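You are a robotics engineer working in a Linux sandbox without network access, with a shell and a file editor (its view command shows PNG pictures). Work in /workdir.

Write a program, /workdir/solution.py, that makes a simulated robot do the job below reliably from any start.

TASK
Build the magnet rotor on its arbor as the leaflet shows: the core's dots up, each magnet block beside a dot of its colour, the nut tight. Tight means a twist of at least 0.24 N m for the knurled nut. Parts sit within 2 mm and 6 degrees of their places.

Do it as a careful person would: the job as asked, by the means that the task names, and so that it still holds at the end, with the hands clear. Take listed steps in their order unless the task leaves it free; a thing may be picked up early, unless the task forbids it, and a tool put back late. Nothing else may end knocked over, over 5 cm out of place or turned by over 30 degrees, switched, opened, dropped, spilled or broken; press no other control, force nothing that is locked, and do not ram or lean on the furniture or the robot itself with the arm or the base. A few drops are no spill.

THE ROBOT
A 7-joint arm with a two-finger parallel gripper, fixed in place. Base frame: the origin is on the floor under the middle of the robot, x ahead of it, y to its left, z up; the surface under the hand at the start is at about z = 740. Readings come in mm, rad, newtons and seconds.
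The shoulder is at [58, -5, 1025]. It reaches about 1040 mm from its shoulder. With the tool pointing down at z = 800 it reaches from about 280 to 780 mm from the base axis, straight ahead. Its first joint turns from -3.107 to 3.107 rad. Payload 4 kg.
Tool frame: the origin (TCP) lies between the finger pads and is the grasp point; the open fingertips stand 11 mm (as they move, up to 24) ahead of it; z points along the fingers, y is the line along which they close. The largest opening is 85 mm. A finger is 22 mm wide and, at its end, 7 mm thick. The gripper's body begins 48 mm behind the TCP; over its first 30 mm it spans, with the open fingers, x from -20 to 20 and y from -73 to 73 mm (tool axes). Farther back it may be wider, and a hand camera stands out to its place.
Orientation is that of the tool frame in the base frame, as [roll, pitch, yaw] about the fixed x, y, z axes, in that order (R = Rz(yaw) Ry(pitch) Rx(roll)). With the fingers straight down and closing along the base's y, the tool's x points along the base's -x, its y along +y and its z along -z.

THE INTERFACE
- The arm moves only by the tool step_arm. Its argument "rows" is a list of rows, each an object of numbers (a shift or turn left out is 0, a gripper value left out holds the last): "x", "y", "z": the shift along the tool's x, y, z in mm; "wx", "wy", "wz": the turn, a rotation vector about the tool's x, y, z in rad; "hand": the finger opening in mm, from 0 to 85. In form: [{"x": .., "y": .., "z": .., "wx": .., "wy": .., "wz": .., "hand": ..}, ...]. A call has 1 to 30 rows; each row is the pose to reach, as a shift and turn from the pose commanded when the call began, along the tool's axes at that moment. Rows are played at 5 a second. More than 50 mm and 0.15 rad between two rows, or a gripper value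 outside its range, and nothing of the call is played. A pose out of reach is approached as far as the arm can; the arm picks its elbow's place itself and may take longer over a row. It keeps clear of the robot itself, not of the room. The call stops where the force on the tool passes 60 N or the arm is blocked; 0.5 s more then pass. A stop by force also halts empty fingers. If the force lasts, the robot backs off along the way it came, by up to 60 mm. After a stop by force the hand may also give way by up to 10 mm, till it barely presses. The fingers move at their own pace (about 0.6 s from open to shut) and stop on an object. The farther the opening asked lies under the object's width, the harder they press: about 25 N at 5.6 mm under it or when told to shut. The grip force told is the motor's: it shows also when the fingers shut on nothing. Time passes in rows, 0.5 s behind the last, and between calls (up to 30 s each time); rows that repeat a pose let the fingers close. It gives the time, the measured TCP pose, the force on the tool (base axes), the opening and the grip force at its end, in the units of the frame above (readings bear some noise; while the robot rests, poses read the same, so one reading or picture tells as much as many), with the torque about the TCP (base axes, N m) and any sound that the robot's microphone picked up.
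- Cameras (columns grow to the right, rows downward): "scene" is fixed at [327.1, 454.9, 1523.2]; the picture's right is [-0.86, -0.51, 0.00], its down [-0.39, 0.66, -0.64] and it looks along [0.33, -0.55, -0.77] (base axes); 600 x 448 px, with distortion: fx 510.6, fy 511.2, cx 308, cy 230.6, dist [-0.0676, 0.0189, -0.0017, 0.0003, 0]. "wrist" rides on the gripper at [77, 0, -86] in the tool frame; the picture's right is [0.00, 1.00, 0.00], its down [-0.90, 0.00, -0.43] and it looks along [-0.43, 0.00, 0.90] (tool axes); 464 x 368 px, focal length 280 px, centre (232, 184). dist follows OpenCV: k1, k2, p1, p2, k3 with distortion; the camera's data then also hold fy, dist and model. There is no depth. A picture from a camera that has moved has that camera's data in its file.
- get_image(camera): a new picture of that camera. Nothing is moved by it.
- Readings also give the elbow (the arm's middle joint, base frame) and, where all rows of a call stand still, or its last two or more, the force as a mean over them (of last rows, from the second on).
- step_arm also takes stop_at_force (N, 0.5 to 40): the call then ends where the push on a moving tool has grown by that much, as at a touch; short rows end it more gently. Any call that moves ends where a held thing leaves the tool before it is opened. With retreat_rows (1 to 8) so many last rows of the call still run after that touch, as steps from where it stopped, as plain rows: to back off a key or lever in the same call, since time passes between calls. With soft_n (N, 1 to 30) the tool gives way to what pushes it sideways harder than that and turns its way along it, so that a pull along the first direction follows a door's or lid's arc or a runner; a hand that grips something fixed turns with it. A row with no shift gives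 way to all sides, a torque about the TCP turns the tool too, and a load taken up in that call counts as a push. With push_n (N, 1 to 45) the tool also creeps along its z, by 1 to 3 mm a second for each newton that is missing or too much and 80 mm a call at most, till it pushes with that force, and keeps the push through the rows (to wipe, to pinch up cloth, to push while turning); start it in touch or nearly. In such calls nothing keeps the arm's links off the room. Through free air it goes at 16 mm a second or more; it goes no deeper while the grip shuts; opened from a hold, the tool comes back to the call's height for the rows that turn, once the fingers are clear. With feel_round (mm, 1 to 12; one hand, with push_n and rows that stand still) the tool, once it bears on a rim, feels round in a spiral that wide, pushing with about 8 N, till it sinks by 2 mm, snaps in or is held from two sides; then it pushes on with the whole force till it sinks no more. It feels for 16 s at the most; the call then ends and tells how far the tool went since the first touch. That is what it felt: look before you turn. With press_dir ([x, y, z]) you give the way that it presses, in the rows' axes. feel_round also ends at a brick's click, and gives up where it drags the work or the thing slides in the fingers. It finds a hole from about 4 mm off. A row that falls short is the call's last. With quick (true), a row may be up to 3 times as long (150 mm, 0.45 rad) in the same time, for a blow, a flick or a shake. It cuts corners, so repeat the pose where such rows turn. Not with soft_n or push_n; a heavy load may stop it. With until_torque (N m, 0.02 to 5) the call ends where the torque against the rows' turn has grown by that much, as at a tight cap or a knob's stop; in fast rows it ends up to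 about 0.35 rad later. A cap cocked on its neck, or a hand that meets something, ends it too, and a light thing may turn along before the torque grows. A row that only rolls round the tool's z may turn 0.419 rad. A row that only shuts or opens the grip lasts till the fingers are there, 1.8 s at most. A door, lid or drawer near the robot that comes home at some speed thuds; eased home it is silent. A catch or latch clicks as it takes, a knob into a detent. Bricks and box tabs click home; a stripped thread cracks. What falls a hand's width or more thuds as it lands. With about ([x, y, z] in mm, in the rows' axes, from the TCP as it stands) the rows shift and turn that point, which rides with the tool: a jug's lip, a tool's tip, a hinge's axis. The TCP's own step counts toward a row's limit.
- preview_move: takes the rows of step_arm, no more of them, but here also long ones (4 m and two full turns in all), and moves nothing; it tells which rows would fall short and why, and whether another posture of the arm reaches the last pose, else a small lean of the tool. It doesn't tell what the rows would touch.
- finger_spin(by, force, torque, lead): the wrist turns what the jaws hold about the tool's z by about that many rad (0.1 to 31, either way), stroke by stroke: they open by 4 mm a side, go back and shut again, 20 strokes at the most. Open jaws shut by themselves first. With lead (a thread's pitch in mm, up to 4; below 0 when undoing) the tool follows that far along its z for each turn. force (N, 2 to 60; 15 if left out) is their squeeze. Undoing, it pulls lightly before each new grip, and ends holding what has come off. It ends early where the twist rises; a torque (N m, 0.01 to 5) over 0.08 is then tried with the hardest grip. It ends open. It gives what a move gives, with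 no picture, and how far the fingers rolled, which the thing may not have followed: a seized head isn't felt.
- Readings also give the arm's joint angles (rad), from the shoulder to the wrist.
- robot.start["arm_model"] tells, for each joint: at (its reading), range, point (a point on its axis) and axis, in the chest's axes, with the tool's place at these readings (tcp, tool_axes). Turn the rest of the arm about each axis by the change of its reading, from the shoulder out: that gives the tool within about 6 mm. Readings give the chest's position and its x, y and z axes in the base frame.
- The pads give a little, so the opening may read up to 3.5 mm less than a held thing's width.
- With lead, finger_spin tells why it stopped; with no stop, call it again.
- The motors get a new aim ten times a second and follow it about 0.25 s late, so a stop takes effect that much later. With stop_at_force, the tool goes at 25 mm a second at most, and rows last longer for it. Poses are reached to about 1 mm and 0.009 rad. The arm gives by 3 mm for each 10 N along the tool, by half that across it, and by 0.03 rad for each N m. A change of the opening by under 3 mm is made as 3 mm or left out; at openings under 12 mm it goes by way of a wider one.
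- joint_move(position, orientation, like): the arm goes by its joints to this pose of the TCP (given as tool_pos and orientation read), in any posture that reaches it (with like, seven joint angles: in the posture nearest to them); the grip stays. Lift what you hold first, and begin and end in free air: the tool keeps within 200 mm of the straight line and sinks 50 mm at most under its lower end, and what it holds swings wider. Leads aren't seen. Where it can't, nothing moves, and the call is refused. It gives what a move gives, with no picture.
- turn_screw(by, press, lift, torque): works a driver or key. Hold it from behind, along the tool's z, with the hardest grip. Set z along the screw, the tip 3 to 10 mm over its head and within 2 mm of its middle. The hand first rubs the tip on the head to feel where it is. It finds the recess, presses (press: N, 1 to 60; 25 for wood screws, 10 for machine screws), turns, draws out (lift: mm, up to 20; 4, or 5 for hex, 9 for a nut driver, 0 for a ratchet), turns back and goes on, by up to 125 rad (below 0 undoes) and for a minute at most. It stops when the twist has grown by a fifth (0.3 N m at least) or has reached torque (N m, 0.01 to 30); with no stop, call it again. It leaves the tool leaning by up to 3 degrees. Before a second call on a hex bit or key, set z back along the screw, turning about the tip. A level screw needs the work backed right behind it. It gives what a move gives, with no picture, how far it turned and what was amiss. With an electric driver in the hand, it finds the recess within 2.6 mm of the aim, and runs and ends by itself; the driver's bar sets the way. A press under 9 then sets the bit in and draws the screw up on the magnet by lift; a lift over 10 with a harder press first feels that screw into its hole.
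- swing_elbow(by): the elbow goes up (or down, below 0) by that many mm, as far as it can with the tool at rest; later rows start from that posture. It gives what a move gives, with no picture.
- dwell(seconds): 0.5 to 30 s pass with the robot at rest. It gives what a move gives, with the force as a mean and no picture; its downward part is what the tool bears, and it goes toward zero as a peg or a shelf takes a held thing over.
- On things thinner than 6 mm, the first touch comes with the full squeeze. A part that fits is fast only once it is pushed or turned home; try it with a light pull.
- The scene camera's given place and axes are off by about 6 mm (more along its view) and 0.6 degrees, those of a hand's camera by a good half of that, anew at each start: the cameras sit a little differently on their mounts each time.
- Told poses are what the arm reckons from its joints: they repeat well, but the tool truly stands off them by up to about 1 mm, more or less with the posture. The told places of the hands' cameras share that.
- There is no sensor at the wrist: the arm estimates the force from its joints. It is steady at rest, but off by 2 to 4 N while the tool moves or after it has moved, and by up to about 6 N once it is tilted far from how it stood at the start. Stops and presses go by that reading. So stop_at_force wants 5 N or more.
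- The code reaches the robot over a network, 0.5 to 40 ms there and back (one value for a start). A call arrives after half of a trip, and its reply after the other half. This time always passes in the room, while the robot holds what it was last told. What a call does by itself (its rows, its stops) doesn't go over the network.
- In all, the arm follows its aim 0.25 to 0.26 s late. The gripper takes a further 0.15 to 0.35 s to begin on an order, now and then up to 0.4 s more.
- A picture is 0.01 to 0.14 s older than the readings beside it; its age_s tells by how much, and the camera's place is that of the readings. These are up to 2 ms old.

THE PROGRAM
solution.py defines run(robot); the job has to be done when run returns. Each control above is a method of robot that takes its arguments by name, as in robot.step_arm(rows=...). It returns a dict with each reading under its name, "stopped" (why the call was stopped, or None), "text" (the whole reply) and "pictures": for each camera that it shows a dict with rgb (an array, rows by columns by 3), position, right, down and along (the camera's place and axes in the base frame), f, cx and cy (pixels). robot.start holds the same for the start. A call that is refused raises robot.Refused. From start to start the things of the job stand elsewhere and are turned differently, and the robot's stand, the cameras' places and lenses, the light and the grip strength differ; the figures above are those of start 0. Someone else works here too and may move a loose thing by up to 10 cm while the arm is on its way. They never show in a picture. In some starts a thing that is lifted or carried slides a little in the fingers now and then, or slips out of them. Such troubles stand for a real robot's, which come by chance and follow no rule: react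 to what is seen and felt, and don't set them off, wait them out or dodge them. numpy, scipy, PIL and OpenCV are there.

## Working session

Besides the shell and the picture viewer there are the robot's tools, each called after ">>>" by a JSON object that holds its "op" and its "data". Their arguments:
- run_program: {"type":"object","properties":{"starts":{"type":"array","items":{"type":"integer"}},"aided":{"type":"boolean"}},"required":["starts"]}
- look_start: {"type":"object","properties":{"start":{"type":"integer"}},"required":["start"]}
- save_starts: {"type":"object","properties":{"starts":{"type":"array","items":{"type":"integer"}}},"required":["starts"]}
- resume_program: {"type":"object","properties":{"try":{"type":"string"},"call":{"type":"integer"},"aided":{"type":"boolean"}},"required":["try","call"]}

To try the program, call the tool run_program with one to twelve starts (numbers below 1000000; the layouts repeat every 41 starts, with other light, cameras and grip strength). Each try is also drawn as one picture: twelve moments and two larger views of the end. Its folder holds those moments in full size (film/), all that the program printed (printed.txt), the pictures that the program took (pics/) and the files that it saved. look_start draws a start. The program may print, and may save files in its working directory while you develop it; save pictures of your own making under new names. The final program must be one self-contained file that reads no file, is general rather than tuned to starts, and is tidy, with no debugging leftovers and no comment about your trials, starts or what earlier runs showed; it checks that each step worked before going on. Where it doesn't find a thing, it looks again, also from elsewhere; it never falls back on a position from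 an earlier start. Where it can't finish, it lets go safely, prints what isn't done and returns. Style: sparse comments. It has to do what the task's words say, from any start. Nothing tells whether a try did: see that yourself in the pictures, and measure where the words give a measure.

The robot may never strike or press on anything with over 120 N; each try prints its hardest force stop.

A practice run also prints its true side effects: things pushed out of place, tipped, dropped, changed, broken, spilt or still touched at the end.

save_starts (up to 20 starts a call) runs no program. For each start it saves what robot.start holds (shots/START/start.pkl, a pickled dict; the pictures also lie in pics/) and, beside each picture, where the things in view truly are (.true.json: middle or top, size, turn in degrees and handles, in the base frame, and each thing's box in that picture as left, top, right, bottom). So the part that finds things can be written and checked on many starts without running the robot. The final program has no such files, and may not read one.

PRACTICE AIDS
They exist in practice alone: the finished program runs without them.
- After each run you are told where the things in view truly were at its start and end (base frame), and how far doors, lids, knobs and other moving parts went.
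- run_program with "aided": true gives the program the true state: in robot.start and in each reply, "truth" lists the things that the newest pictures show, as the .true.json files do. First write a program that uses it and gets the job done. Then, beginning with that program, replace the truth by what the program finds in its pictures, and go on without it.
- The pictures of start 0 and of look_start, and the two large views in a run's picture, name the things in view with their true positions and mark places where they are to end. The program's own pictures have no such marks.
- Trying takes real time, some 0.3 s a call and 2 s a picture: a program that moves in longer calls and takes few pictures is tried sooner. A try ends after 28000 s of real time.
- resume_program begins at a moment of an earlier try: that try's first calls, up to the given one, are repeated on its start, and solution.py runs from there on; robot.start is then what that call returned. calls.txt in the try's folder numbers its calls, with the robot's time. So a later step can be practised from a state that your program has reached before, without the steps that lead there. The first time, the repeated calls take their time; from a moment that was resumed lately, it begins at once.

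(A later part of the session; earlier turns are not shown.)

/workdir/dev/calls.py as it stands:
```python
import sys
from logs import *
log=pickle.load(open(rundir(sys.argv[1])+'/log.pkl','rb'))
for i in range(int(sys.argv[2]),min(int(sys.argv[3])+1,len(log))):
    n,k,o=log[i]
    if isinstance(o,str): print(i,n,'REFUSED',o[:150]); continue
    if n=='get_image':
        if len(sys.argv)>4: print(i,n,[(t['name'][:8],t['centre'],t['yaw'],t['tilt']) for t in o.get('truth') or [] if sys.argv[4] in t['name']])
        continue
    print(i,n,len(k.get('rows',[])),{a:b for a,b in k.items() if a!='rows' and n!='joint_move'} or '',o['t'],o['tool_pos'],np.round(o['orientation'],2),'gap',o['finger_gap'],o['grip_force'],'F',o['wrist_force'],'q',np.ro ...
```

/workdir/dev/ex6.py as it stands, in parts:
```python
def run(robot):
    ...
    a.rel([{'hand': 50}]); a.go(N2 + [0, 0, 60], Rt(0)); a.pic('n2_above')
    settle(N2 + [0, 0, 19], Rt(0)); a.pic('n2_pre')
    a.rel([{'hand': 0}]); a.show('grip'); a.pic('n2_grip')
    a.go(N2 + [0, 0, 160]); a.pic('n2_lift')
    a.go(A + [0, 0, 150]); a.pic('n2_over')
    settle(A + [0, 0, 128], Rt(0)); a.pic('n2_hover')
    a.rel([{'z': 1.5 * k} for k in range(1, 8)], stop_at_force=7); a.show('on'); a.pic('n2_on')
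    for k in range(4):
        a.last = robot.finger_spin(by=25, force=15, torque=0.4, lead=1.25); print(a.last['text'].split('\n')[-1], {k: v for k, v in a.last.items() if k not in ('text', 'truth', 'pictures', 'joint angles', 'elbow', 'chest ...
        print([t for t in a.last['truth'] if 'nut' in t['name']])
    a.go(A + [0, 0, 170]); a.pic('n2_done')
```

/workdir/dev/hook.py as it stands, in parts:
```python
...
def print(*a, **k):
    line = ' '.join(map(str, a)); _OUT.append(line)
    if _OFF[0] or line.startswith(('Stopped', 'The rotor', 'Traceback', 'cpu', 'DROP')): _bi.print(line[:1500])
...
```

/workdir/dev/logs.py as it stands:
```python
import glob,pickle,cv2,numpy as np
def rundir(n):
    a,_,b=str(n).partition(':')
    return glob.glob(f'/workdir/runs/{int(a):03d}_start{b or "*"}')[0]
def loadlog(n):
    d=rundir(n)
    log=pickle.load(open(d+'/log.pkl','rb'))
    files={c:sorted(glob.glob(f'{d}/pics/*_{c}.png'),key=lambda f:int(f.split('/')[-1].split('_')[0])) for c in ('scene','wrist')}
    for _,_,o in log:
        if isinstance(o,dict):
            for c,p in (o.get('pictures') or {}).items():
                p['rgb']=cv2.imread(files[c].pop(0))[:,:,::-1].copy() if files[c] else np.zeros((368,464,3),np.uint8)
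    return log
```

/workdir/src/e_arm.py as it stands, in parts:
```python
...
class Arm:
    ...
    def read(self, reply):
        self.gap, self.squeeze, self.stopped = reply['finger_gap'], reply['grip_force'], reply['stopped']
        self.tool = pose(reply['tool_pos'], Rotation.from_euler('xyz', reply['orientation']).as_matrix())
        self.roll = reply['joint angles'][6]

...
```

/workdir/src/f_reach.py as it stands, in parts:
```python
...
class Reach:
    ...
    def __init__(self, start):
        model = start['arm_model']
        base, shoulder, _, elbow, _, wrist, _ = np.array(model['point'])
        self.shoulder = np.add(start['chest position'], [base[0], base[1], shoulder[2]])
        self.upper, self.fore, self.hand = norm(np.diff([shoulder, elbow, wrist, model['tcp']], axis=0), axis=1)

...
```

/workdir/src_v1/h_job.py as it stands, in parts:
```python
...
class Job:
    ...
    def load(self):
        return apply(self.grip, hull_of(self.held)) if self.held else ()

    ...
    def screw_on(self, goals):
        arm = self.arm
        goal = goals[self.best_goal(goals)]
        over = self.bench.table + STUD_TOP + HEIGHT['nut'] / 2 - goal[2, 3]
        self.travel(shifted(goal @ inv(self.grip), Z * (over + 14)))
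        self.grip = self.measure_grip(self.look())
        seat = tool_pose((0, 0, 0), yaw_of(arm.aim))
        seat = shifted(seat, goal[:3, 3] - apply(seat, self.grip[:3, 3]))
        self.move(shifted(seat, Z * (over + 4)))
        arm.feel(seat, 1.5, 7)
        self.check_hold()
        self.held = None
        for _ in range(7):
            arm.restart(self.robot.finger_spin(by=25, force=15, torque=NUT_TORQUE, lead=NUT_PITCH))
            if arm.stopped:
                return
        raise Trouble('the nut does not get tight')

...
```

View /workdir/start0/pics/000_scene.png

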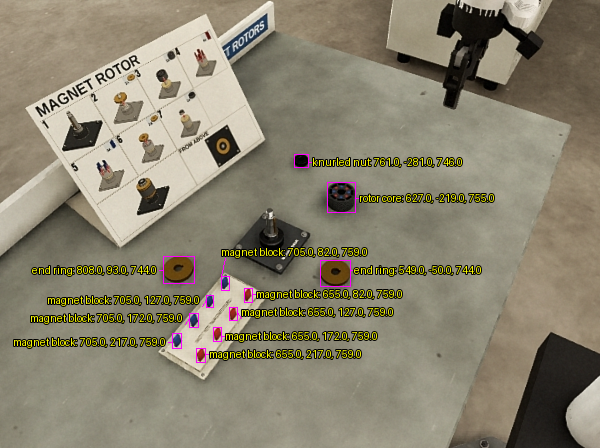

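```bash
cd /workdir/dev; python3 - <<'E'
from logs import *
import pickle
for run in ['14:3','14:10','14:13']:
    log=pickle.load(open(rundir(run)+'/log.pkl','rb'))
    for i,(n,k,o) in enumerate(log):
        if n=='finger_spin':
            print(run,i,k,o['tool_pos'],o['finger_gap'],[x for x in o if x not in('tool_pos','orientation','wrist_force','moment','finger_gap','grip_force','joint angles','elbow','chest position','chest axes','pictures','truth','text','t')])
            print('    ',repr(o['stopped']),'|',o['text'][:420].replace('\n',' / '))
E
```

```text
14:3 209 {'by': 25, 'force': 15, 'torque': 0.45, 'lead': 1.0} [640.4, 50.4, 860.3] 47.2 ['stopped', 'mean force', 'fingers rolled', 'strokes']
     None | t: 370.2 / tool_pos: [640.4, 50.4, 860.3] / orientation: [3.135, 0.002, 3.131] / wrist_force: [-2.7, -0.3, -0.7] / mean force: [-2.65, -0.47, -0.64] / moment: [0.0, -0.32, -0.03] / finger_gap: 47.2 / grip_force: 0.1 / joint angles: [0.438, 0.887, 0.733, 1.269, -0.597, 1.201, -2.834] / elbow: [361.1, 133.3, 1287.0] / chest position: [-0.0, -0.2, 1024.7] / chest axes: [[1.0, 0.0, 0.0], [0.0, 1.0, 0.0], [0.0, 0.0, 1.0]] / fingers rolled: 15.70
14:3 210 {'by': 25, 'force': 15, 'torque': 0.45, 'lead': 1.0} [639.7, 50.6, 858.2] 47.2 ['stopped', 'mean force', 'fingers rolled', 'strokes']
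     None | t: 430.3 / tool_pos: [639.7, 50.6, 858.2] / orientation: [-3.138, 0.012, 3.124] / wrist_force: [-3.2, -0.6, -0.1] / mean force: [-3.25, -0.49, -0.15] / moment: [0.03, -0.47, 0.04] / finger_gap: 47.2 / grip_force: 0.1 / joint angles: [0.457, 0.887, 0.747, 1.288, -0.602, 1.18, -2.838] / elbow: [358.1, 139.2, 1287.0] / chest position: [-0.0, -0.2, 1024.7] / chest axes: [[1.0, 0.0, 0.0], [0.0, 1.0, 0.0], [0.0, 0.0, 1.0]] / fingers rolled: 12.56
14:3 211 {'by': 25, 'force': 15, 'torque': 0.45, 'lead': 1.0} [639.9, 50.0, 856.3] 47.2 ['stopped', 'mean force', 'fingers rolled', 'strokes']
     None | t: 490.6 / tool_pos: [639.9, 50.0, 856.3] / orientation: [-3.124, 0.01, 3.114] / wrist_force: [-1.9, -0.3, -1.8] / mean force: [-2.07, 0.78, -1.26] / moment: [-0.05, -0.19, 0.06] / finger_gap: 47.2 / grip_force: 0.1 / joint angles: [0.468, 0.895, 0.761, 1.285, -0.602, 1.18, -2.852] / elbow: [359.1, 142.8, 1284.0] / chest position: [-0.0, -0.2, 1024.7] / chest axes: [[1.0, 0.0, 0.0], [0.0, 1.0, 0.0], [0.0, 0.0, 1.0]] / fingers rolled: 12.566
14:3 212 {'by': 25, 'force': 15, 'torque': 0.45, 'lead': 1.0} [640.2, 50.6, 856.6] 47.2 ['stopped', 'mean force', 'fingers rolled', 'strokes']
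     'the twist at the wrist rose to the torque asked for' | t: 512.2 / tool_pos: [640.2, 50.6, 856.6] / orientation: [3.133, -0.016, -0.274] / wrist_force: [-1.4, 0.5, 0.0] / mean force: [-1.32, 0.49, -0.01] / moment: [-0.12, -0.22, 0.04] / finger_gap: 47.2 / grip_force: 0.1 / joint angles: [0.122, 0.803, 0.058, 1.267, -0.03, 1.061, -0.342] / elbow: [361.2, 31.0, 1316.9] / chest position: [-0.0, -0.2, 1024.7] / chest axes: [[1.0, 0.0, 0.0], [0.0, 1.0, 0.0], [0.0, 0.0, 1.0]] / fingers rolled: 0.017 / s
14:10 222 {'by': 25, 'force': 15, 'torque': 0.45, 'lead': 1.0} [640.5, 100.4, 862.5] 47.1 ['stopped', 'mean force', 'fingers rolled', 'strokes']
     None | t: 402.3 / tool_pos: [640.5, 100.4, 862.5] / orientation: [3.134, 0.005, -2.978] / wrist_force: [0.2, 0.1, -1.4] / mean force: [0.24, 0.05, -1.46] / moment: [-0.06, 0.05, 0.08] / finger_gap: 47.1 / grip_force: 0.0 / joint angles: [0.499, 0.887, 0.693, 1.237, -0.567, 1.204, -2.772] / elbow: [351.8, 152.1, 1286.8] / chest position: [-0.1, -0.1, 1024.6] / chest axes: [[1.0, 0.0, 0.0], [0.0, 1.0, 0.0], [0.0, 0.0, 1.0]] / fingers rolled: 15.882 / 
14:10 223 {'by': 25, 'force': 15, 'torque': 0.45, 'lead': 1.0} [640.7, 100.6, 862.1] 47.1 ['stopped', 'mean force', 'fingers rolled', 'strokes']
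     None | t: 463.3 / tool_pos: [640.7, 100.6, 862.1] / orientation: [3.138, 0.011, -2.985] / wrist_force: [-0.8, -0.3, -1.0] / mean force: [-0.88, -0.31, -0.99] / moment: [0.02, -0.15, 0.01] / finger_gap: 47.1 / grip_force: 0.2 / joint angles: [0.506, 0.885, 0.698, 1.248, -0.572, 1.192, -2.775] / elbow: [349.9, 152.9, 1288.1] / chest position: [-0.1, -0.1, 1024.6] / chest axes: [[1.0, 0.0, 0.0], [0.0, 1.0, 0.0], [0.0, 0.0, 1.0]] / fingers rolled: 12.
14:10 224 {'by': 25, 'force': 15, 'torque': 0.45, 'lead': 1.0} [643.4, 99.0, 867.7] 0.0 ['stopped', 'mean force', 'fingers rolled', 'strokes']
     'the grip shut on nothing' | t: 479.2 / tool_pos: [643.4, 99.0, 867.7] / orientation: [-3.138, -0.007, 0.154] / wrist_force: [-2.0, 0.2, -0.3] / mean force: [-0.04, -1.31, 2.62] / moment: [-0.09, -0.19, 0.1] / finger_gap: 0.0 / grip_force: 32.8 / joint angles: [0.136, 0.817, -0.056, 1.203, 0.04, 1.117, -0.038] / elbow: [364.8, 36.0, 1313.1] / chest position: [-0.1, -0.1, 1024.6] / chest axes: [[1.0, 0.0, 0.0], [0.0, 1.0, 0.0], [0.0, 0.0, 1.0]] / fingers rolled: 0.0 / str
14:13 197 {'by': 25, 'force': 15, 'torque': 0.45, 'lead': 1.0} [639.5, 99.9, 855.1] 47.1 ['stopped', 'mean force', 'fingers rolled', 'strokes']
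     None | t: 360.9 / tool_pos: [639.5, 99.9, 855.1] / orientation: [3.131, -0.005, 3.136] / wrist_force: [-0.2, -0.6, -1.3] / mean force: [-0.06, -0.57, -1.22] / moment: [0.2, 0.14, -0.05] / finger_gap: 47.1 / grip_force: 0.0 / joint angles: [0.513, 0.911, 0.735, 1.241, -0.613, 1.215, -2.911] / elbow: [355.1, 157.9, 1280.0] / chest position: [0.2, -0.0, 1024.9] / chest axes: [[1.0, 0.0, 0.0], [0.0, 1.0, 0.0], [0.0, 0.0, 1.0]] / fingers rolled: 15.882
14:13 198 {'by': 25, 'force': 15, 'torque': 0.45, 'lead': 1.0} [640.1, 100.4, 852.7] 47.1 ['stopped', 'mean force', 'fingers rolled', 'strokes']
     None | t: 421.4 / tool_pos: [640.1, 100.4, 852.7] / orientation: [-3.139, 0.003, -2.983] / wrist_force: [-0.4, 0.6, -1.5] / mean force: [-0.53, 0.57, -1.49] / moment: [-0.18, -0.08, -0.07] / finger_gap: 47.1 / grip_force: 0.0 / joint angles: [0.51, 0.902, 0.702, 1.25, -0.578, 1.185, -2.77] / elbow: [354.0, 156.1, 1283.1] / chest position: [0.2, -0.0, 1024.9] / chest axes: [[1.0, 0.0, 0.0], [0.0, 1.0, 0.0], [0.0, 0.0, 1.0]] / fingers rolled: 12.392
14:13 199 {'by': 25, 'force': 15, 'torque': 0.45, 'lead': 1.0} [639.9, 99.8, 850.3] 46.4 ['stopped', 'mean force', 'fingers rolled', 'strokes']
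     'the twist at the wrist rose to the torque asked for' | t: 485.7 / tool_pos: [639.9, 99.8, 850.3] / orientation: [-3.138, -0.003, -0.105] / wrist_force: [0.0, 0.9, -1.2] / mean force: [0.03, 0.94, -1.2] / moment: [-0.11, 0.05, 0.08] / finger_gap: 46.4 / grip_force: 0.1 / joint angles: [0.173, 0.831, 0.01, 1.234, -0.012, 1.073, -0.264] / elbow: [367.1, 47.9, 1308.9] / chest position: [0.2, -0.0, 1024.9] / chest axes: [[1.0, 0.0, 0.0], [0.0, 1.0, 0.0], [0.0, 0.0, 1.0]] / fingers rolled: 9.634 / stro
```

```bash
cd /workdir/dev; python3 - <<'E'
from logs import *
import pickle,collections,glob,re
C=collections.Counter()
for d in sorted(glob.glob('/workdir/runs/01[34]*')):
    log=pickle.load(open(d+'/log.pkl','rb'))
    for i,(n,k,o) in enumerate(log):
        if isinstance(o,dict):
            if o.get('stopped'): C[(n,re.sub(r'[\d.]+','#',o['stopped'])[:200])]+=1
            for a in o:
                if a not in('tool_pos','orientation','wrist_force','moment','finger_gap','grip_force','joint angles','elbow','chest position','chest axes','pictures','truth','text','t','stopped'): C[('key',a,str(o[a])[:60] if a!='arm_model' else '')]+=1
            m=re.search(r'(?i)(sound|heard|thud)[^\n]*',o.get('text',''))
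            if m: C[('txt',m.group(0)[:100])]+=1
        else: C[(n,o[:150])]+=1
for k,v in C.most_common(40): print(v,k)
E
python3 calls.py 14:3 1 60
```

```text
1148 ('key', 'taken', '')
99 ('key', "joints allow a turn about the tool's z of", '[3.316, -3.665]')
96 ('key', "joints allow a turn about the tool's z of", '[3.142, -4.014]')
90 ('key', "joints allow a turn about the tool's z of", '[3.142, -3.84]')
68 ('key', "joints allow a turn about the tool's z of", '[3.316, -3.84]')
60 ('key', "joints allow a turn about the tool's z of", '[2.967, -3.84]')
57 ('key', "joints allow a turn about the tool's z of", '[3.316, -4.014]')
55 ('key', "joints allow a turn about the tool's z of", '[2.967, -4.014]')
54 ('key', "joints allow a turn about the tool's z of", '[3.491, -3.491]')
49 ('key', "joints allow a turn about the tool's z of", '[3.491, -3.84]')
47 ('key', "joints allow a turn about the tool's z of", '[3.316, -2.967]')
43 ('key', "joints allow a turn about the tool's z of", '[2.269, -4.538]')
43 ('key', "joints allow a turn about the tool's z of", '[2.793, -3.84]')
42 ('key', "joints allow a turn about the tool's z of", '[3.316, -3.491]')
41 ('step_arm', "stopped in row #: the force on the tool changed by as much as was asked; the commanded pose now lies on the row's line, as far along as the tool got")
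41 ('key', "joints allow a turn about the tool's z of", '[4.712, -2.443]')
39 ('key', "joints allow a turn about the tool's z of", '[3.142, -3.142]')
37 ('key', "joints allow a turn about the tool's z of", '[3.84, -3.316]')
36 ('key', "joints allow a turn about the tool's z of", '[3.142, -3.665]')
35 ('key', "joints allow a turn about the tool's z of", '[3.316, -3.316]')
34 ('key', "joints allow a turn about the tool's z of", '[2.443, -4.712]')
33 ('key', "joints allow a turn about the tool's z of", '[3.491, -3.665]')
33 ('key', "joints allow a turn about the tool's z of", '[2.269, -4.887]')
32 ('key', "joints allow a turn about the tool's z of", '[3.316, -3.142]')
31 ('key', "joints allow a turn about the tool's z of", '[2.793, -4.014]')
31 ('key', "joints allow a turn about the tool's z of", '[2.618, -4.189]')
29 ('key', "joints allow a turn about the tool's z of", '[2.443, -4.363]')
29 ('key', "joints allow a turn about the tool's z of", '[3.665, -3.665]')
27 ('key', "joints allow a turn about the tool's z of", '[4.014, -3.316]')
26 ('key', "joints allow a turn about the tool's z of", '[3.84, -2.967]')
26 ('key', "joints allow a turn about the tool's z of", '[3.665, -3.316]')
26 ('key', "joints allow a turn about the tool's z of", '[4.538, -2.618]')
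25 ('key', "joints allow a turn about the tool's z of", '[2.618, -4.363]')
23 ('key', "joints allow a turn about the tool's z of", '[2.967, -3.665]')
22 ('key', "joints allow a turn about the tool's z of", '[2.967, -4.189]')
21 ('key', "joints allow a turn about the tool's z of", '[4.014, -3.142]')
21 ('key', "joints allow a turn about the tool's z of", '[3.142, -4.189]')
20 ('key', "joints allow a turn about the tool's z of", '[3.84, -3.142]')
20 ('key', "joints allow a turn about the tool's z of", '[2.618, -3.84]')
19 ('key', "joints allow a turn about the tool's z of", '[4.189, -2.618]')
1 step_arm 3  2.3 [344.6, 303.6, 1129.7] [3.14 0.   3.14] gap 85.2 0.1 F [-1.5, 0.0, 0.3] q [ 0.7  0.2 -0.1  1.3  0.   1.6  2.3] 
2 joint_move 0  9.7 [488.1, 38.9, 1129.7] [-3.14  0.    0.09] gap 85.2 0.1 F [0.0, 0.0, 0.7] q [ 0.1  0.3 -0.   1.3  0.   1.6 -0. ] 
3 step_arm 10  12.3 [637.0, 52.4, 974.3] [-3.14  0.    0.09] gap 85.2 0.0 F [-1.2, 0.2, -0.1] q [ 0.1  0.7 -0.   1.1  0.   1.4  0. ] 
5 step_arm 11  15.4 [641.3, 49.5, 960.9] [-3.14  0.   -1.01] gap 85.2 0.1 F [-1.5, 0.4, 0.6] q [ 0.2  0.7  0.2  1.1 -0.2  1.4 -1. ] 
7 step_arm 5  17.0 [662.8, 70.6, 890.5] [-3.14  0.   -0.82] gap 85.2 0.0 F [-1.2, -0.9, 0.6] q [ 0.2  0.8  0.2  1.1 -0.1  1.2 -0.8] 
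9 step_arm 13  20.2 [659.3, 26.5, 891.8] [ 3.13 -0.    0.69] gap 85.2 0.0 F [0.0, 1.5, -0.3] q [-0.   0.8 -0.2  1.1  0.2  1.2  0.6] 
11 step_arm 7  22.2 [640.9, 50.3, 961.7] [3.14 0.   1.18] gap 85.2 0.0 F [-0.6, 0.5, 0.3] q [-0.1  0.7 -0.3  1.1  0.2  1.4  1. ] 
14 step_arm 12  27.6 [632.4, 248.7, 879.3] [3.14 0.   0.09] gap 85.2 0.1 F [-0.7, 0.4, 0.4] q [ 0.4  0.9 -0.1  1.   0.   1.2 -0.3] 
16 step_arm 15  32.0 [537.4, -61.4, 818.8] [-3.14  0.   -1.33] gap 71.2 0.1 F [-1.5, 0.6, 0.1] q [ 0.   0.7  0.3  1.7 -0.2  0.8 -1. ] 
18 step_arm 3  33.1 [537.2, -61.1, 787.2] [-3.14  0.   -1.33] gap 71.2 0.0 F [-2.2, -0.1, -0.7] q [ 0.   0.7  0.3  1.7 -0.3  0.7 -1. ] 
19 step_arm 6 {'stop_at_force': 9} 34.9 [537.8, -62.1, 763.0] [-3.14  0.   -1.33] gap 71.2 0.1 F [-1.2, -0.6, 0.9] q [ 0.   0.8  0.2  1.7 -0.3  0.7 -0.9] 
21 step_arm 1  36.8 [537.7, -62.3, 763.4] [-3.14 -0.   -1.33] gap 56.0 39.1 F [-1.2, -0.8, -0.3] q [ 0.   0.8  0.2  1.7 -0.3  0.7 -1. ] 
22 step_arm 5  38.3 [537.8, -61.7, 779.2] [-3.14 -0.   -1.33] gap 56.0 38.9 F [-0.2, -0.2, -1.0] q [ 0.   0.8  0.3  1.7 -0.3  0.7 -1. ] 
23 step_arm 21  43.0 [630.6, 39.6, 914.6] [-3.14 -0.   -0.24] gap 56.0 38.8 F [-0.9, 1.4, -1.5] q [ 0.1  0.7  0.   1.2 -0.   1.2 -0.3] 
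24 step_arm 4  44.4 [640.4, 50.5, 875.0] [-3.14 -0.01 -0.13] gap 56.0 39.0 F [0.6, 1.1, -0.9] q [ 0.1  0.8  0.   1.2 -0.   1.1 -0.2] 
26 step_arm 2  45.4 [640.6, 50.4, 866.7] [-3.14 -0.01 -0.13] gap 56.0 38.3 F [-1.7, 0.0, -2.1] q [ 0.1  0.8  0.   1.2 -0.   1.1 -0.2] 
27 step_arm 21 {'stop_at_force': 11} 50.1 [641.1, 50.1, 807.7] [-3.14 -0.01 -0.13] gap 56.0 38.6 F [-2.2, 0.6, -2.2] q [ 0.1  0.9  0.   1.3 -0.   1.  -0.2] 
28 step_arm 4 {'stop_at_force': 11} 51.4 [641.4, 50.0, 803.4] [-3.14 -0.01 -0.13] gap 56.0 38.8 F [-2.2, -0.1, 6.5] q [ 0.1  0.9  0.   1.3 -0.   0.9 -0.2] 
29 step_arm 1  53.2 [641.3, 50.0, 803.4] [-3.14 -0.01 -0.13] gap 71.2 0.2 F [0.0, 0.4, 0.6] q [ 0.1  0.9  0.   1.3 -0.   0.9 -0.2] 
30 step_arm 8  55.3 [641.2, 50.3, 868.0] [-3.14 -0.01 -0.13] gap 71.2 0.0 F [-1.3, 0.9, -0.1] q [ 0.1  0.8  0.   1.2 -0.   1.1 -0.2] 
31 step_arm 3  56.5 [628.1, 51.9, 903.1] [ 3.14 -0.   -0.14] gap 71.2 0.0 F [-0.4, 1.4, -0.3] q [ 0.1  0.7  0.   1.2 -0.   1.2 -0.2] 
33 step_arm 9  59.0 [765.2, 5.6, 818.3] [3.14 0.   0.41] gap 74.0 0.1 F [-3.9, 0.0, 0.0] q [-0.   1.2 -0.1  0.5  0.1  1.4  0.4] 
35 step_arm 2  60.0 [765.2, 5.5, 802.6] [3.14 0.   0.41] gap 74.0 0.0 F [-0.3, -0.2, -0.3] q [-0.   1.2 -0.1  0.5  0.1  1.4  0.4] 
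36 step_arm 8 {'stop_at_force': 9} 62.2 [764.7, 5.2, 770.4] [3.14 0.   0.41] gap 74.0 0.0 F [-0.5, 0.5, -0.7] q [-0.   1.3 -0.1  0.6  0.1  1.3  0.4] 
38 step_arm 1  63.9 [764.9, 5.3, 770.7] [3.14 0.   0.41] gap 58.0 38.6 F [-0.5, -0.1, -0.4] q [-0.   1.3 -0.1  0.6  0.1  1.3  0.4] 
39 step_arm 5  65.4 [764.7, 5.9, 786.1] [3.14 0.   0.41] gap 58.0 39.2 F [-1.2, -0.6, -4.4] q [-0.   1.2 -0.1  0.5  0.1  1.4  0.4] 
40 step_arm 18  69.6 [639.6, 51.1, 882.1] [ 3.14  0.   -0.18] gap 58.0 38.4 F [-2.7, 0.8, -4.0] q [ 0.1  0.8  0.   1.2 -0.   1.1 -0.3] 
42 step_arm 2  70.6 [640.1, 50.9, 874.2] [ 3.14  0.   -0.17] gap 58.0 38.7 F [-0.9, -0.4, -3.0] q [ 0.1  0.8  0.   1.2 -0.   1.1 -0.3] 
43 step_arm 21 {'stop_at_force': 11} 75.3 [639.9, 50.7, 818.5] [ 3.14  0.   -0.18] gap 58.0 38.9 F [-4.6, 2.0, 3.1] q [ 0.1  0.9  0.   1.3 -0.   1.  -0.2] 
44 step_arm 1  76.8 [640.0, 50.7, 818.8] [ 3.14  0.   -0.18] gap 74.4 0.0 F [-1.9, 1.7, 0.0] q [ 0.1  0.9  0.   1.3 -0.   1.  -0.2] 
45 step_arm 7  78.8 [639.7, 50.7, 866.1] [ 3.14  0.   -0.18] gap 74.4 0.1 F [-0.3, 0.1, 0.3] q [ 0.1  0.8  0.   1.2 -0.   1.1 -0.3] 
46 step_arm 3  79.9 [627.7, 52.4, 903.2] [-3.14 -0.   -0.18] gap 74.4 0.0 F [-1.2, 1.2, 0.1] q [ 0.1  0.7  0.   1.2 -0.   1.2 -0.3] 
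48 step_arm 8  82.3 [605.1, 183.5, 818.4] [-3.14 -0.   -0.  ] gap 25.6 0.1 F [-1.0, 1.3, 0.6] q [ 0.3  0.8 -0.   1.3  0.   1.  -0.3] 
50 step_arm 2  83.3 [604.6, 183.3, 812.5] [-3.14 -0.   -0.  ] gap 25.6 0.1 F [-0.9, 0.2, -0.1] q [ 0.3  0.9 -0.   1.3  0.   1.  -0.3] 
51 step_arm 6 {'stop_at_force': 9} 85.0 [604.4, 183.1, 788.3] [-3.14 -0.   -0.  ] gap 25.6 0.2 F [-0.2, -2.1, 0.8] q [ 0.3  0.9 -0.   1.3  0.   0.9 -0.3] 
53 step_arm 1  86.2 [604.4, 183.1, 788.5] [-3.14 -0.    0.  ] gap 14.0 39.0 F [-1.4, -2.1, 1.5] q [ 0.3  0.9 -0.   1.3  0.   0.9 -0.3] 
54 step_arm 5  87.7 [604.9, 183.2, 804.5] [-3.14 -0.    0.01] gap 14.0 38.8 F [-1.5, -0.8, -0.9] q [ 0.3  0.9 -0.   1.3  0.   0.9 -0.3] 
55 step_arm 13  90.9 [634.6, 47.5, 900.5] [-3.14  0.    0.4 ] gap 14.0 39.1 F [-2.3, -0.3, 0.9] q [ 0.   0.8 -0.1  1.2  0.1  1.2  0.3] 
57 step_arm 8  93.1 [660.1, 58.9, 865.7] [3.14 0.   0.4 ] gap 14.0 39.0 F [-2.2, 1.0, -0.6] q [ 0.   0.9 -0.1  1.1  0.1  1.2  0.2] 
58 step_arm 12 {'stop_at_force': 9} 96.0 [660.8, 58.8, 844.6] [3.14 0.   0.4 ] gap 14.0 38.6 F [-0.7, 0.2, -0.3] q [ 0.   0.9 -0.1  1.2  0.1  1.1  0.3] 
59 step_arm 1  97.6 [660.7, 59.0, 845.7] [3.14 0.   0.4 ] gap 22.0 0.0 F [-0.7, 0.2, 0.0] q [ 0.   0.9 -0.1  1.2  0.1  1.1  0.3] 
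60 step_arm 5  99.2 [661.2, 59.1, 875.9] [3.14 0.   0.4 ] gap 22.0 0.0 F [-0.4, -1.4, -0.3] q [ 0.   0.8 -0.1  1.1  0.1  1.2  0.3] 
```

```bash
cd /workdir; grep -n "def measure_leaflet" -A12 src_v1/*.py | cut -d- -f3-; grep -n "def block_in" -A14 src_v1/g_bench.py; grep -n "def move" -A12 src_v1/e_arm.py; grep -n "def measure_on_shaft" -A12 src_v1/c_search.py; cat runs/014_start3/printed.txt | head -60 | cut -c1-220
```

```text
src_v1/c_search.py:223:def measure_leaflet(views, guess):
    step, _ = adjust(lambda x: [(view, inv(view.pose) @ nudged(guess, x), leaflet_outline, False) for view in views],
                     [12, 12, 1e-3, 1e-4, 1e-4, 0.04], (16, 10, 6, 3, 2))
    return nudged(guess, step)
124:    def block_in(self, view, colour, place):
125-        """The pose of a block that stands about at place, in the tray or on the table, or None."""
126-        for pocket in self.pockets:
127-            if apart(pocket, place) < 6:
128-                return measure_block(view, colour, pocket, TRAY_TOP - TRAY_FLOOR - BLOCK[2] + 3, turn=0.002)
129-        level = self.table + BLOCK[2] + (0 if self.pockets else TRAY_FLOOR)
130-        return measure_block(view, colour, upright([*place[:2, 3], level]), -2)
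131-
132-    def note(self, view):
133-        """Brings the list of loose things up to date with what this view shows; gives those in it."""
134-        self.hide_fixtures(view)
135-        centre = view.at_height(view.centre, self.table)
136-        half = min(1.3 * norm(centre - view.pose[:3, 3]), 420)
137-        seen = [Thing(kind, measure_part(view, kind, spot.pose))
138-                for kind in RADIUS for spot in spot_parts(view, kind, centre, half)]
56:    def move(self, target, stride=30, hand=None):
57-        return self.play(straight(self.aim, target, stride), hand)
58-
59-    def feel(self, target, stride, force):
60-        """Moves straight toward target until something pushes back; gives the distance left."""
61-        way = unit(target[:3, 3] - self.aim[:3, 3])
62-        self.play(straight(self.aim, target, stride), stop_at_force=force)
63-        return float((target[:3, 3] - self.tool[:3, 3]) @ way)
64-
65-    def set_hand(self, opening):
66-        self.read(self.robot.step_arm(rows=[{'hand': float(opening)}]))
190:def measure_on_shaft(view, kind, plate):
191-    """The pose of a ring, core or nut that sits on the arbor at any height, or None."""
192-    shape = {'ring': plain_ring_outline, 'core': core_face, 'nut': nut_outline}[kind]
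193-    heights = np.arange(SHOULDER + HEIGHT[kind] / 2 - 2, STUD_TOP + HEIGHT[kind] / 2 + 2, 0.7)
194-    yaws = both_ways(np.pi / 4, 0.05) if kind == 'core' else [0]
195-    frame, _ = best_pose(view, poses_near(plate, zs=heights, yaws=yaws), shape, width=1.5)
196-    frame, share = fit(view, frame, shape, [0.3, 0.3, 2, 0.01, 0.01, 0.05 * (kind == 'core')], (3, 2, 1.5, 1.5))
197-    return frame if share > 0.55 else None
198-
199-
200-def slot_pose(core, slot):
201-    """The pose of a block that sits in this slot."""
202-    return core @ upright(SLOT_RADIUS * spokes(SLOT_ANGLES[slot]), SLOT_ANGLES[slot])
== #0 0s survey 
   #4 12s find_arbor  -> <[640.9  49.8 741.2] y-0.2 t0.0>
   #12 22s calibrate  -> (<[ 77.9   0.  -83.2] y89.8 t25.6> <[640.1  50.4 740.1] y0.0 t0.1> (0.97 0.97 0.99 0.93))
   #12 22s key_direction  -> 3.14
   #12 22s measure_leaflet  -> <[865.1  31.9 740.1] y174.0 t0.0>
   #12 note ring[538 -61 744] core[765  6 755] red[605 183 759] red[605 227 759] red[605 272 759] red[605 317 759] blue[655 183 759] blue[655 227 759]
   #12 note ring[538 -61 745] red[605 183 759] red[605 227 759] red[605 272 759] red[611 311 759] blue[655 183 759]
   #12 note ring[537 -62 744] ring[685 -216 744] core[765  6 755] red[605 183 759] blue[655 182 759]
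   #12 note ring[537 -61 744] ring[686 -216 744] core[765  6 755] red[605 183 759]
   #15 note red[605 318 759] red[605 273 759] red[605 228 759] red[605 183 759] blue[655 318 759] blue[654 273 759] blue[655 228 759] blue[655 183 759]
== #15 28s build ring 44.00
   #15 28s plan_grasp ring<[537.4 -61.2 744.1] y114.0 t0.1> [1] -> (<[537.4 -61.2 762. ] y-76.0 t0.0> True)
   #17 32s measure  -> <[537.4 -61.8 744.8] y109.3 t0.1>
   #19 35s feel  -> 0.28
   #20 35s measure  -> <[537.4 -61.8 744.6] y110.9 t0.1>
   route <[537.6 -61.9 778.8] y-76.0 t0.0> <[640.6  50.3 874.9] y-7.0 t0.3> top 915.0 len 315.0
   #25 44s measure_grip  -> <[-1.1 -0.  18.9] y172.4 t0.5>
   #28 51s feel  -> 4.38
   #32 56s measure_on_shaft  -> <[640.3  50.4 785.7] y-180.0 t0.1>
   #32 56s is_in ring 44.00 -> True
== #32 56s build core 63.00
   #32 56s plan_grasp core<[765.2   5.6 755.2] y-146.6 t0.0> [1] -> (<[765.2   5.6 771.4] y23.4 t0.0> True)
   #34 59s measure  -> <[764.8   5.6 754.8] y-146.6 t0.1>
   #36 62s feel  -> -0.56
   #37 62s measure  -> <[765.3   5.6 755.3] y-146.6 t0.1>
   route <[764.8   5.6 786.7] y23.4 t0.1> <[639.7  50.5 882.5] y-10.0 t0.4> top 923.0 len 295.0
   #41 70s measure_grip  -> <[ 0.5  0.  15.5] y169.8 t0.3>
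   #43 75s feel  -> 3.86
   #47 80s measure_on_shaft  -> <[640.   50.5 803.1] y-179.8 t0.1>
   #47 80s is_in core 63.00 -> True
== #47 80s build red 63.00
   #47 80s plan_grasp red<[604.9 183.2 759.1] y0.1 t0.0> [8] -> (<[604.9 183.2 788.8] y0.1 t0.0> True)
   #49 82s measure  -> <[605.1 182.9 759.1] y0.1 t0.1>
   #51 85s feel  -> -0.47
   #52 85s measure  -> <[604.8 182.9 759.1] y0.1 t0.0>
   #56 91s measure_grip  -> <[ 0.1 -0.2 29.4] y-0.0 t0.4>
   #56 91s measure_core  -> <[640.2  50.3 803.1] y-179.7 t0.0>
   #58 96s feel  -> -0.91
   #62 100s measure_core  -> <[640.   50.5 803.1] y-179.7 t0.0>
   #62 100s is_in red 63.00 -> True
== #62 100s build red 63.00
   #62 100s plan_grasp red<[604.7 228.  759.1] y0.1 t0.0> [6] -> (<[604.7 228.  788.8] y0.1 t0.0> True)
   #64 103s measure  -> <[604.8 227.7 759.1] y0.1 t0.1>
   #66 106s feel  -> 0.22
   #67 106s measure  -> <[604.7 228.1 759.1] y0.1 t0.0>
   #71 112s measure_grip  -> <[-0.1 -0.3 30.1] y-0.1 t0.4>
   #71 112s measure_core  -> <[640.1  50.4 803.1] y-179.7 t0.0>
   #73 117s feel  -> -0.30
   #77 120s measure_core  -> <[640.2  50.5 803.1] y-179.7 t0.0>
   #77 120s is_in red 63.00 -> True
== #77 120s build red 63.00
   #77 120s plan_grasp red<[604.6 273.1 759.1] y0.1 t0.0> [4] -> (<[604.6 273.1 788.8] y0.1 t0.0> True)
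   #79 123s measure  -> <[604.7 273.1 759.1] y0.1 t0.0>
   #81 126s feel  -> -0.27
   #82 126s measure  -> <[604.9 273.  759.1] y0.1 t0.0>
   #86 133s measure_grip  -> <[-0.1 -0.  29.5] y0.3 t0.3>
   #86 133s measure_core  -> <[640.1  51.  803.1] y-179.8 t0.0>
   #88 138s feel  -> -0.41
   #92 142s measure_core  -> <[640.1  50.9 803.1] y-179.5 t0.0>
   #92 142s is_in red 63.00 -> True
```

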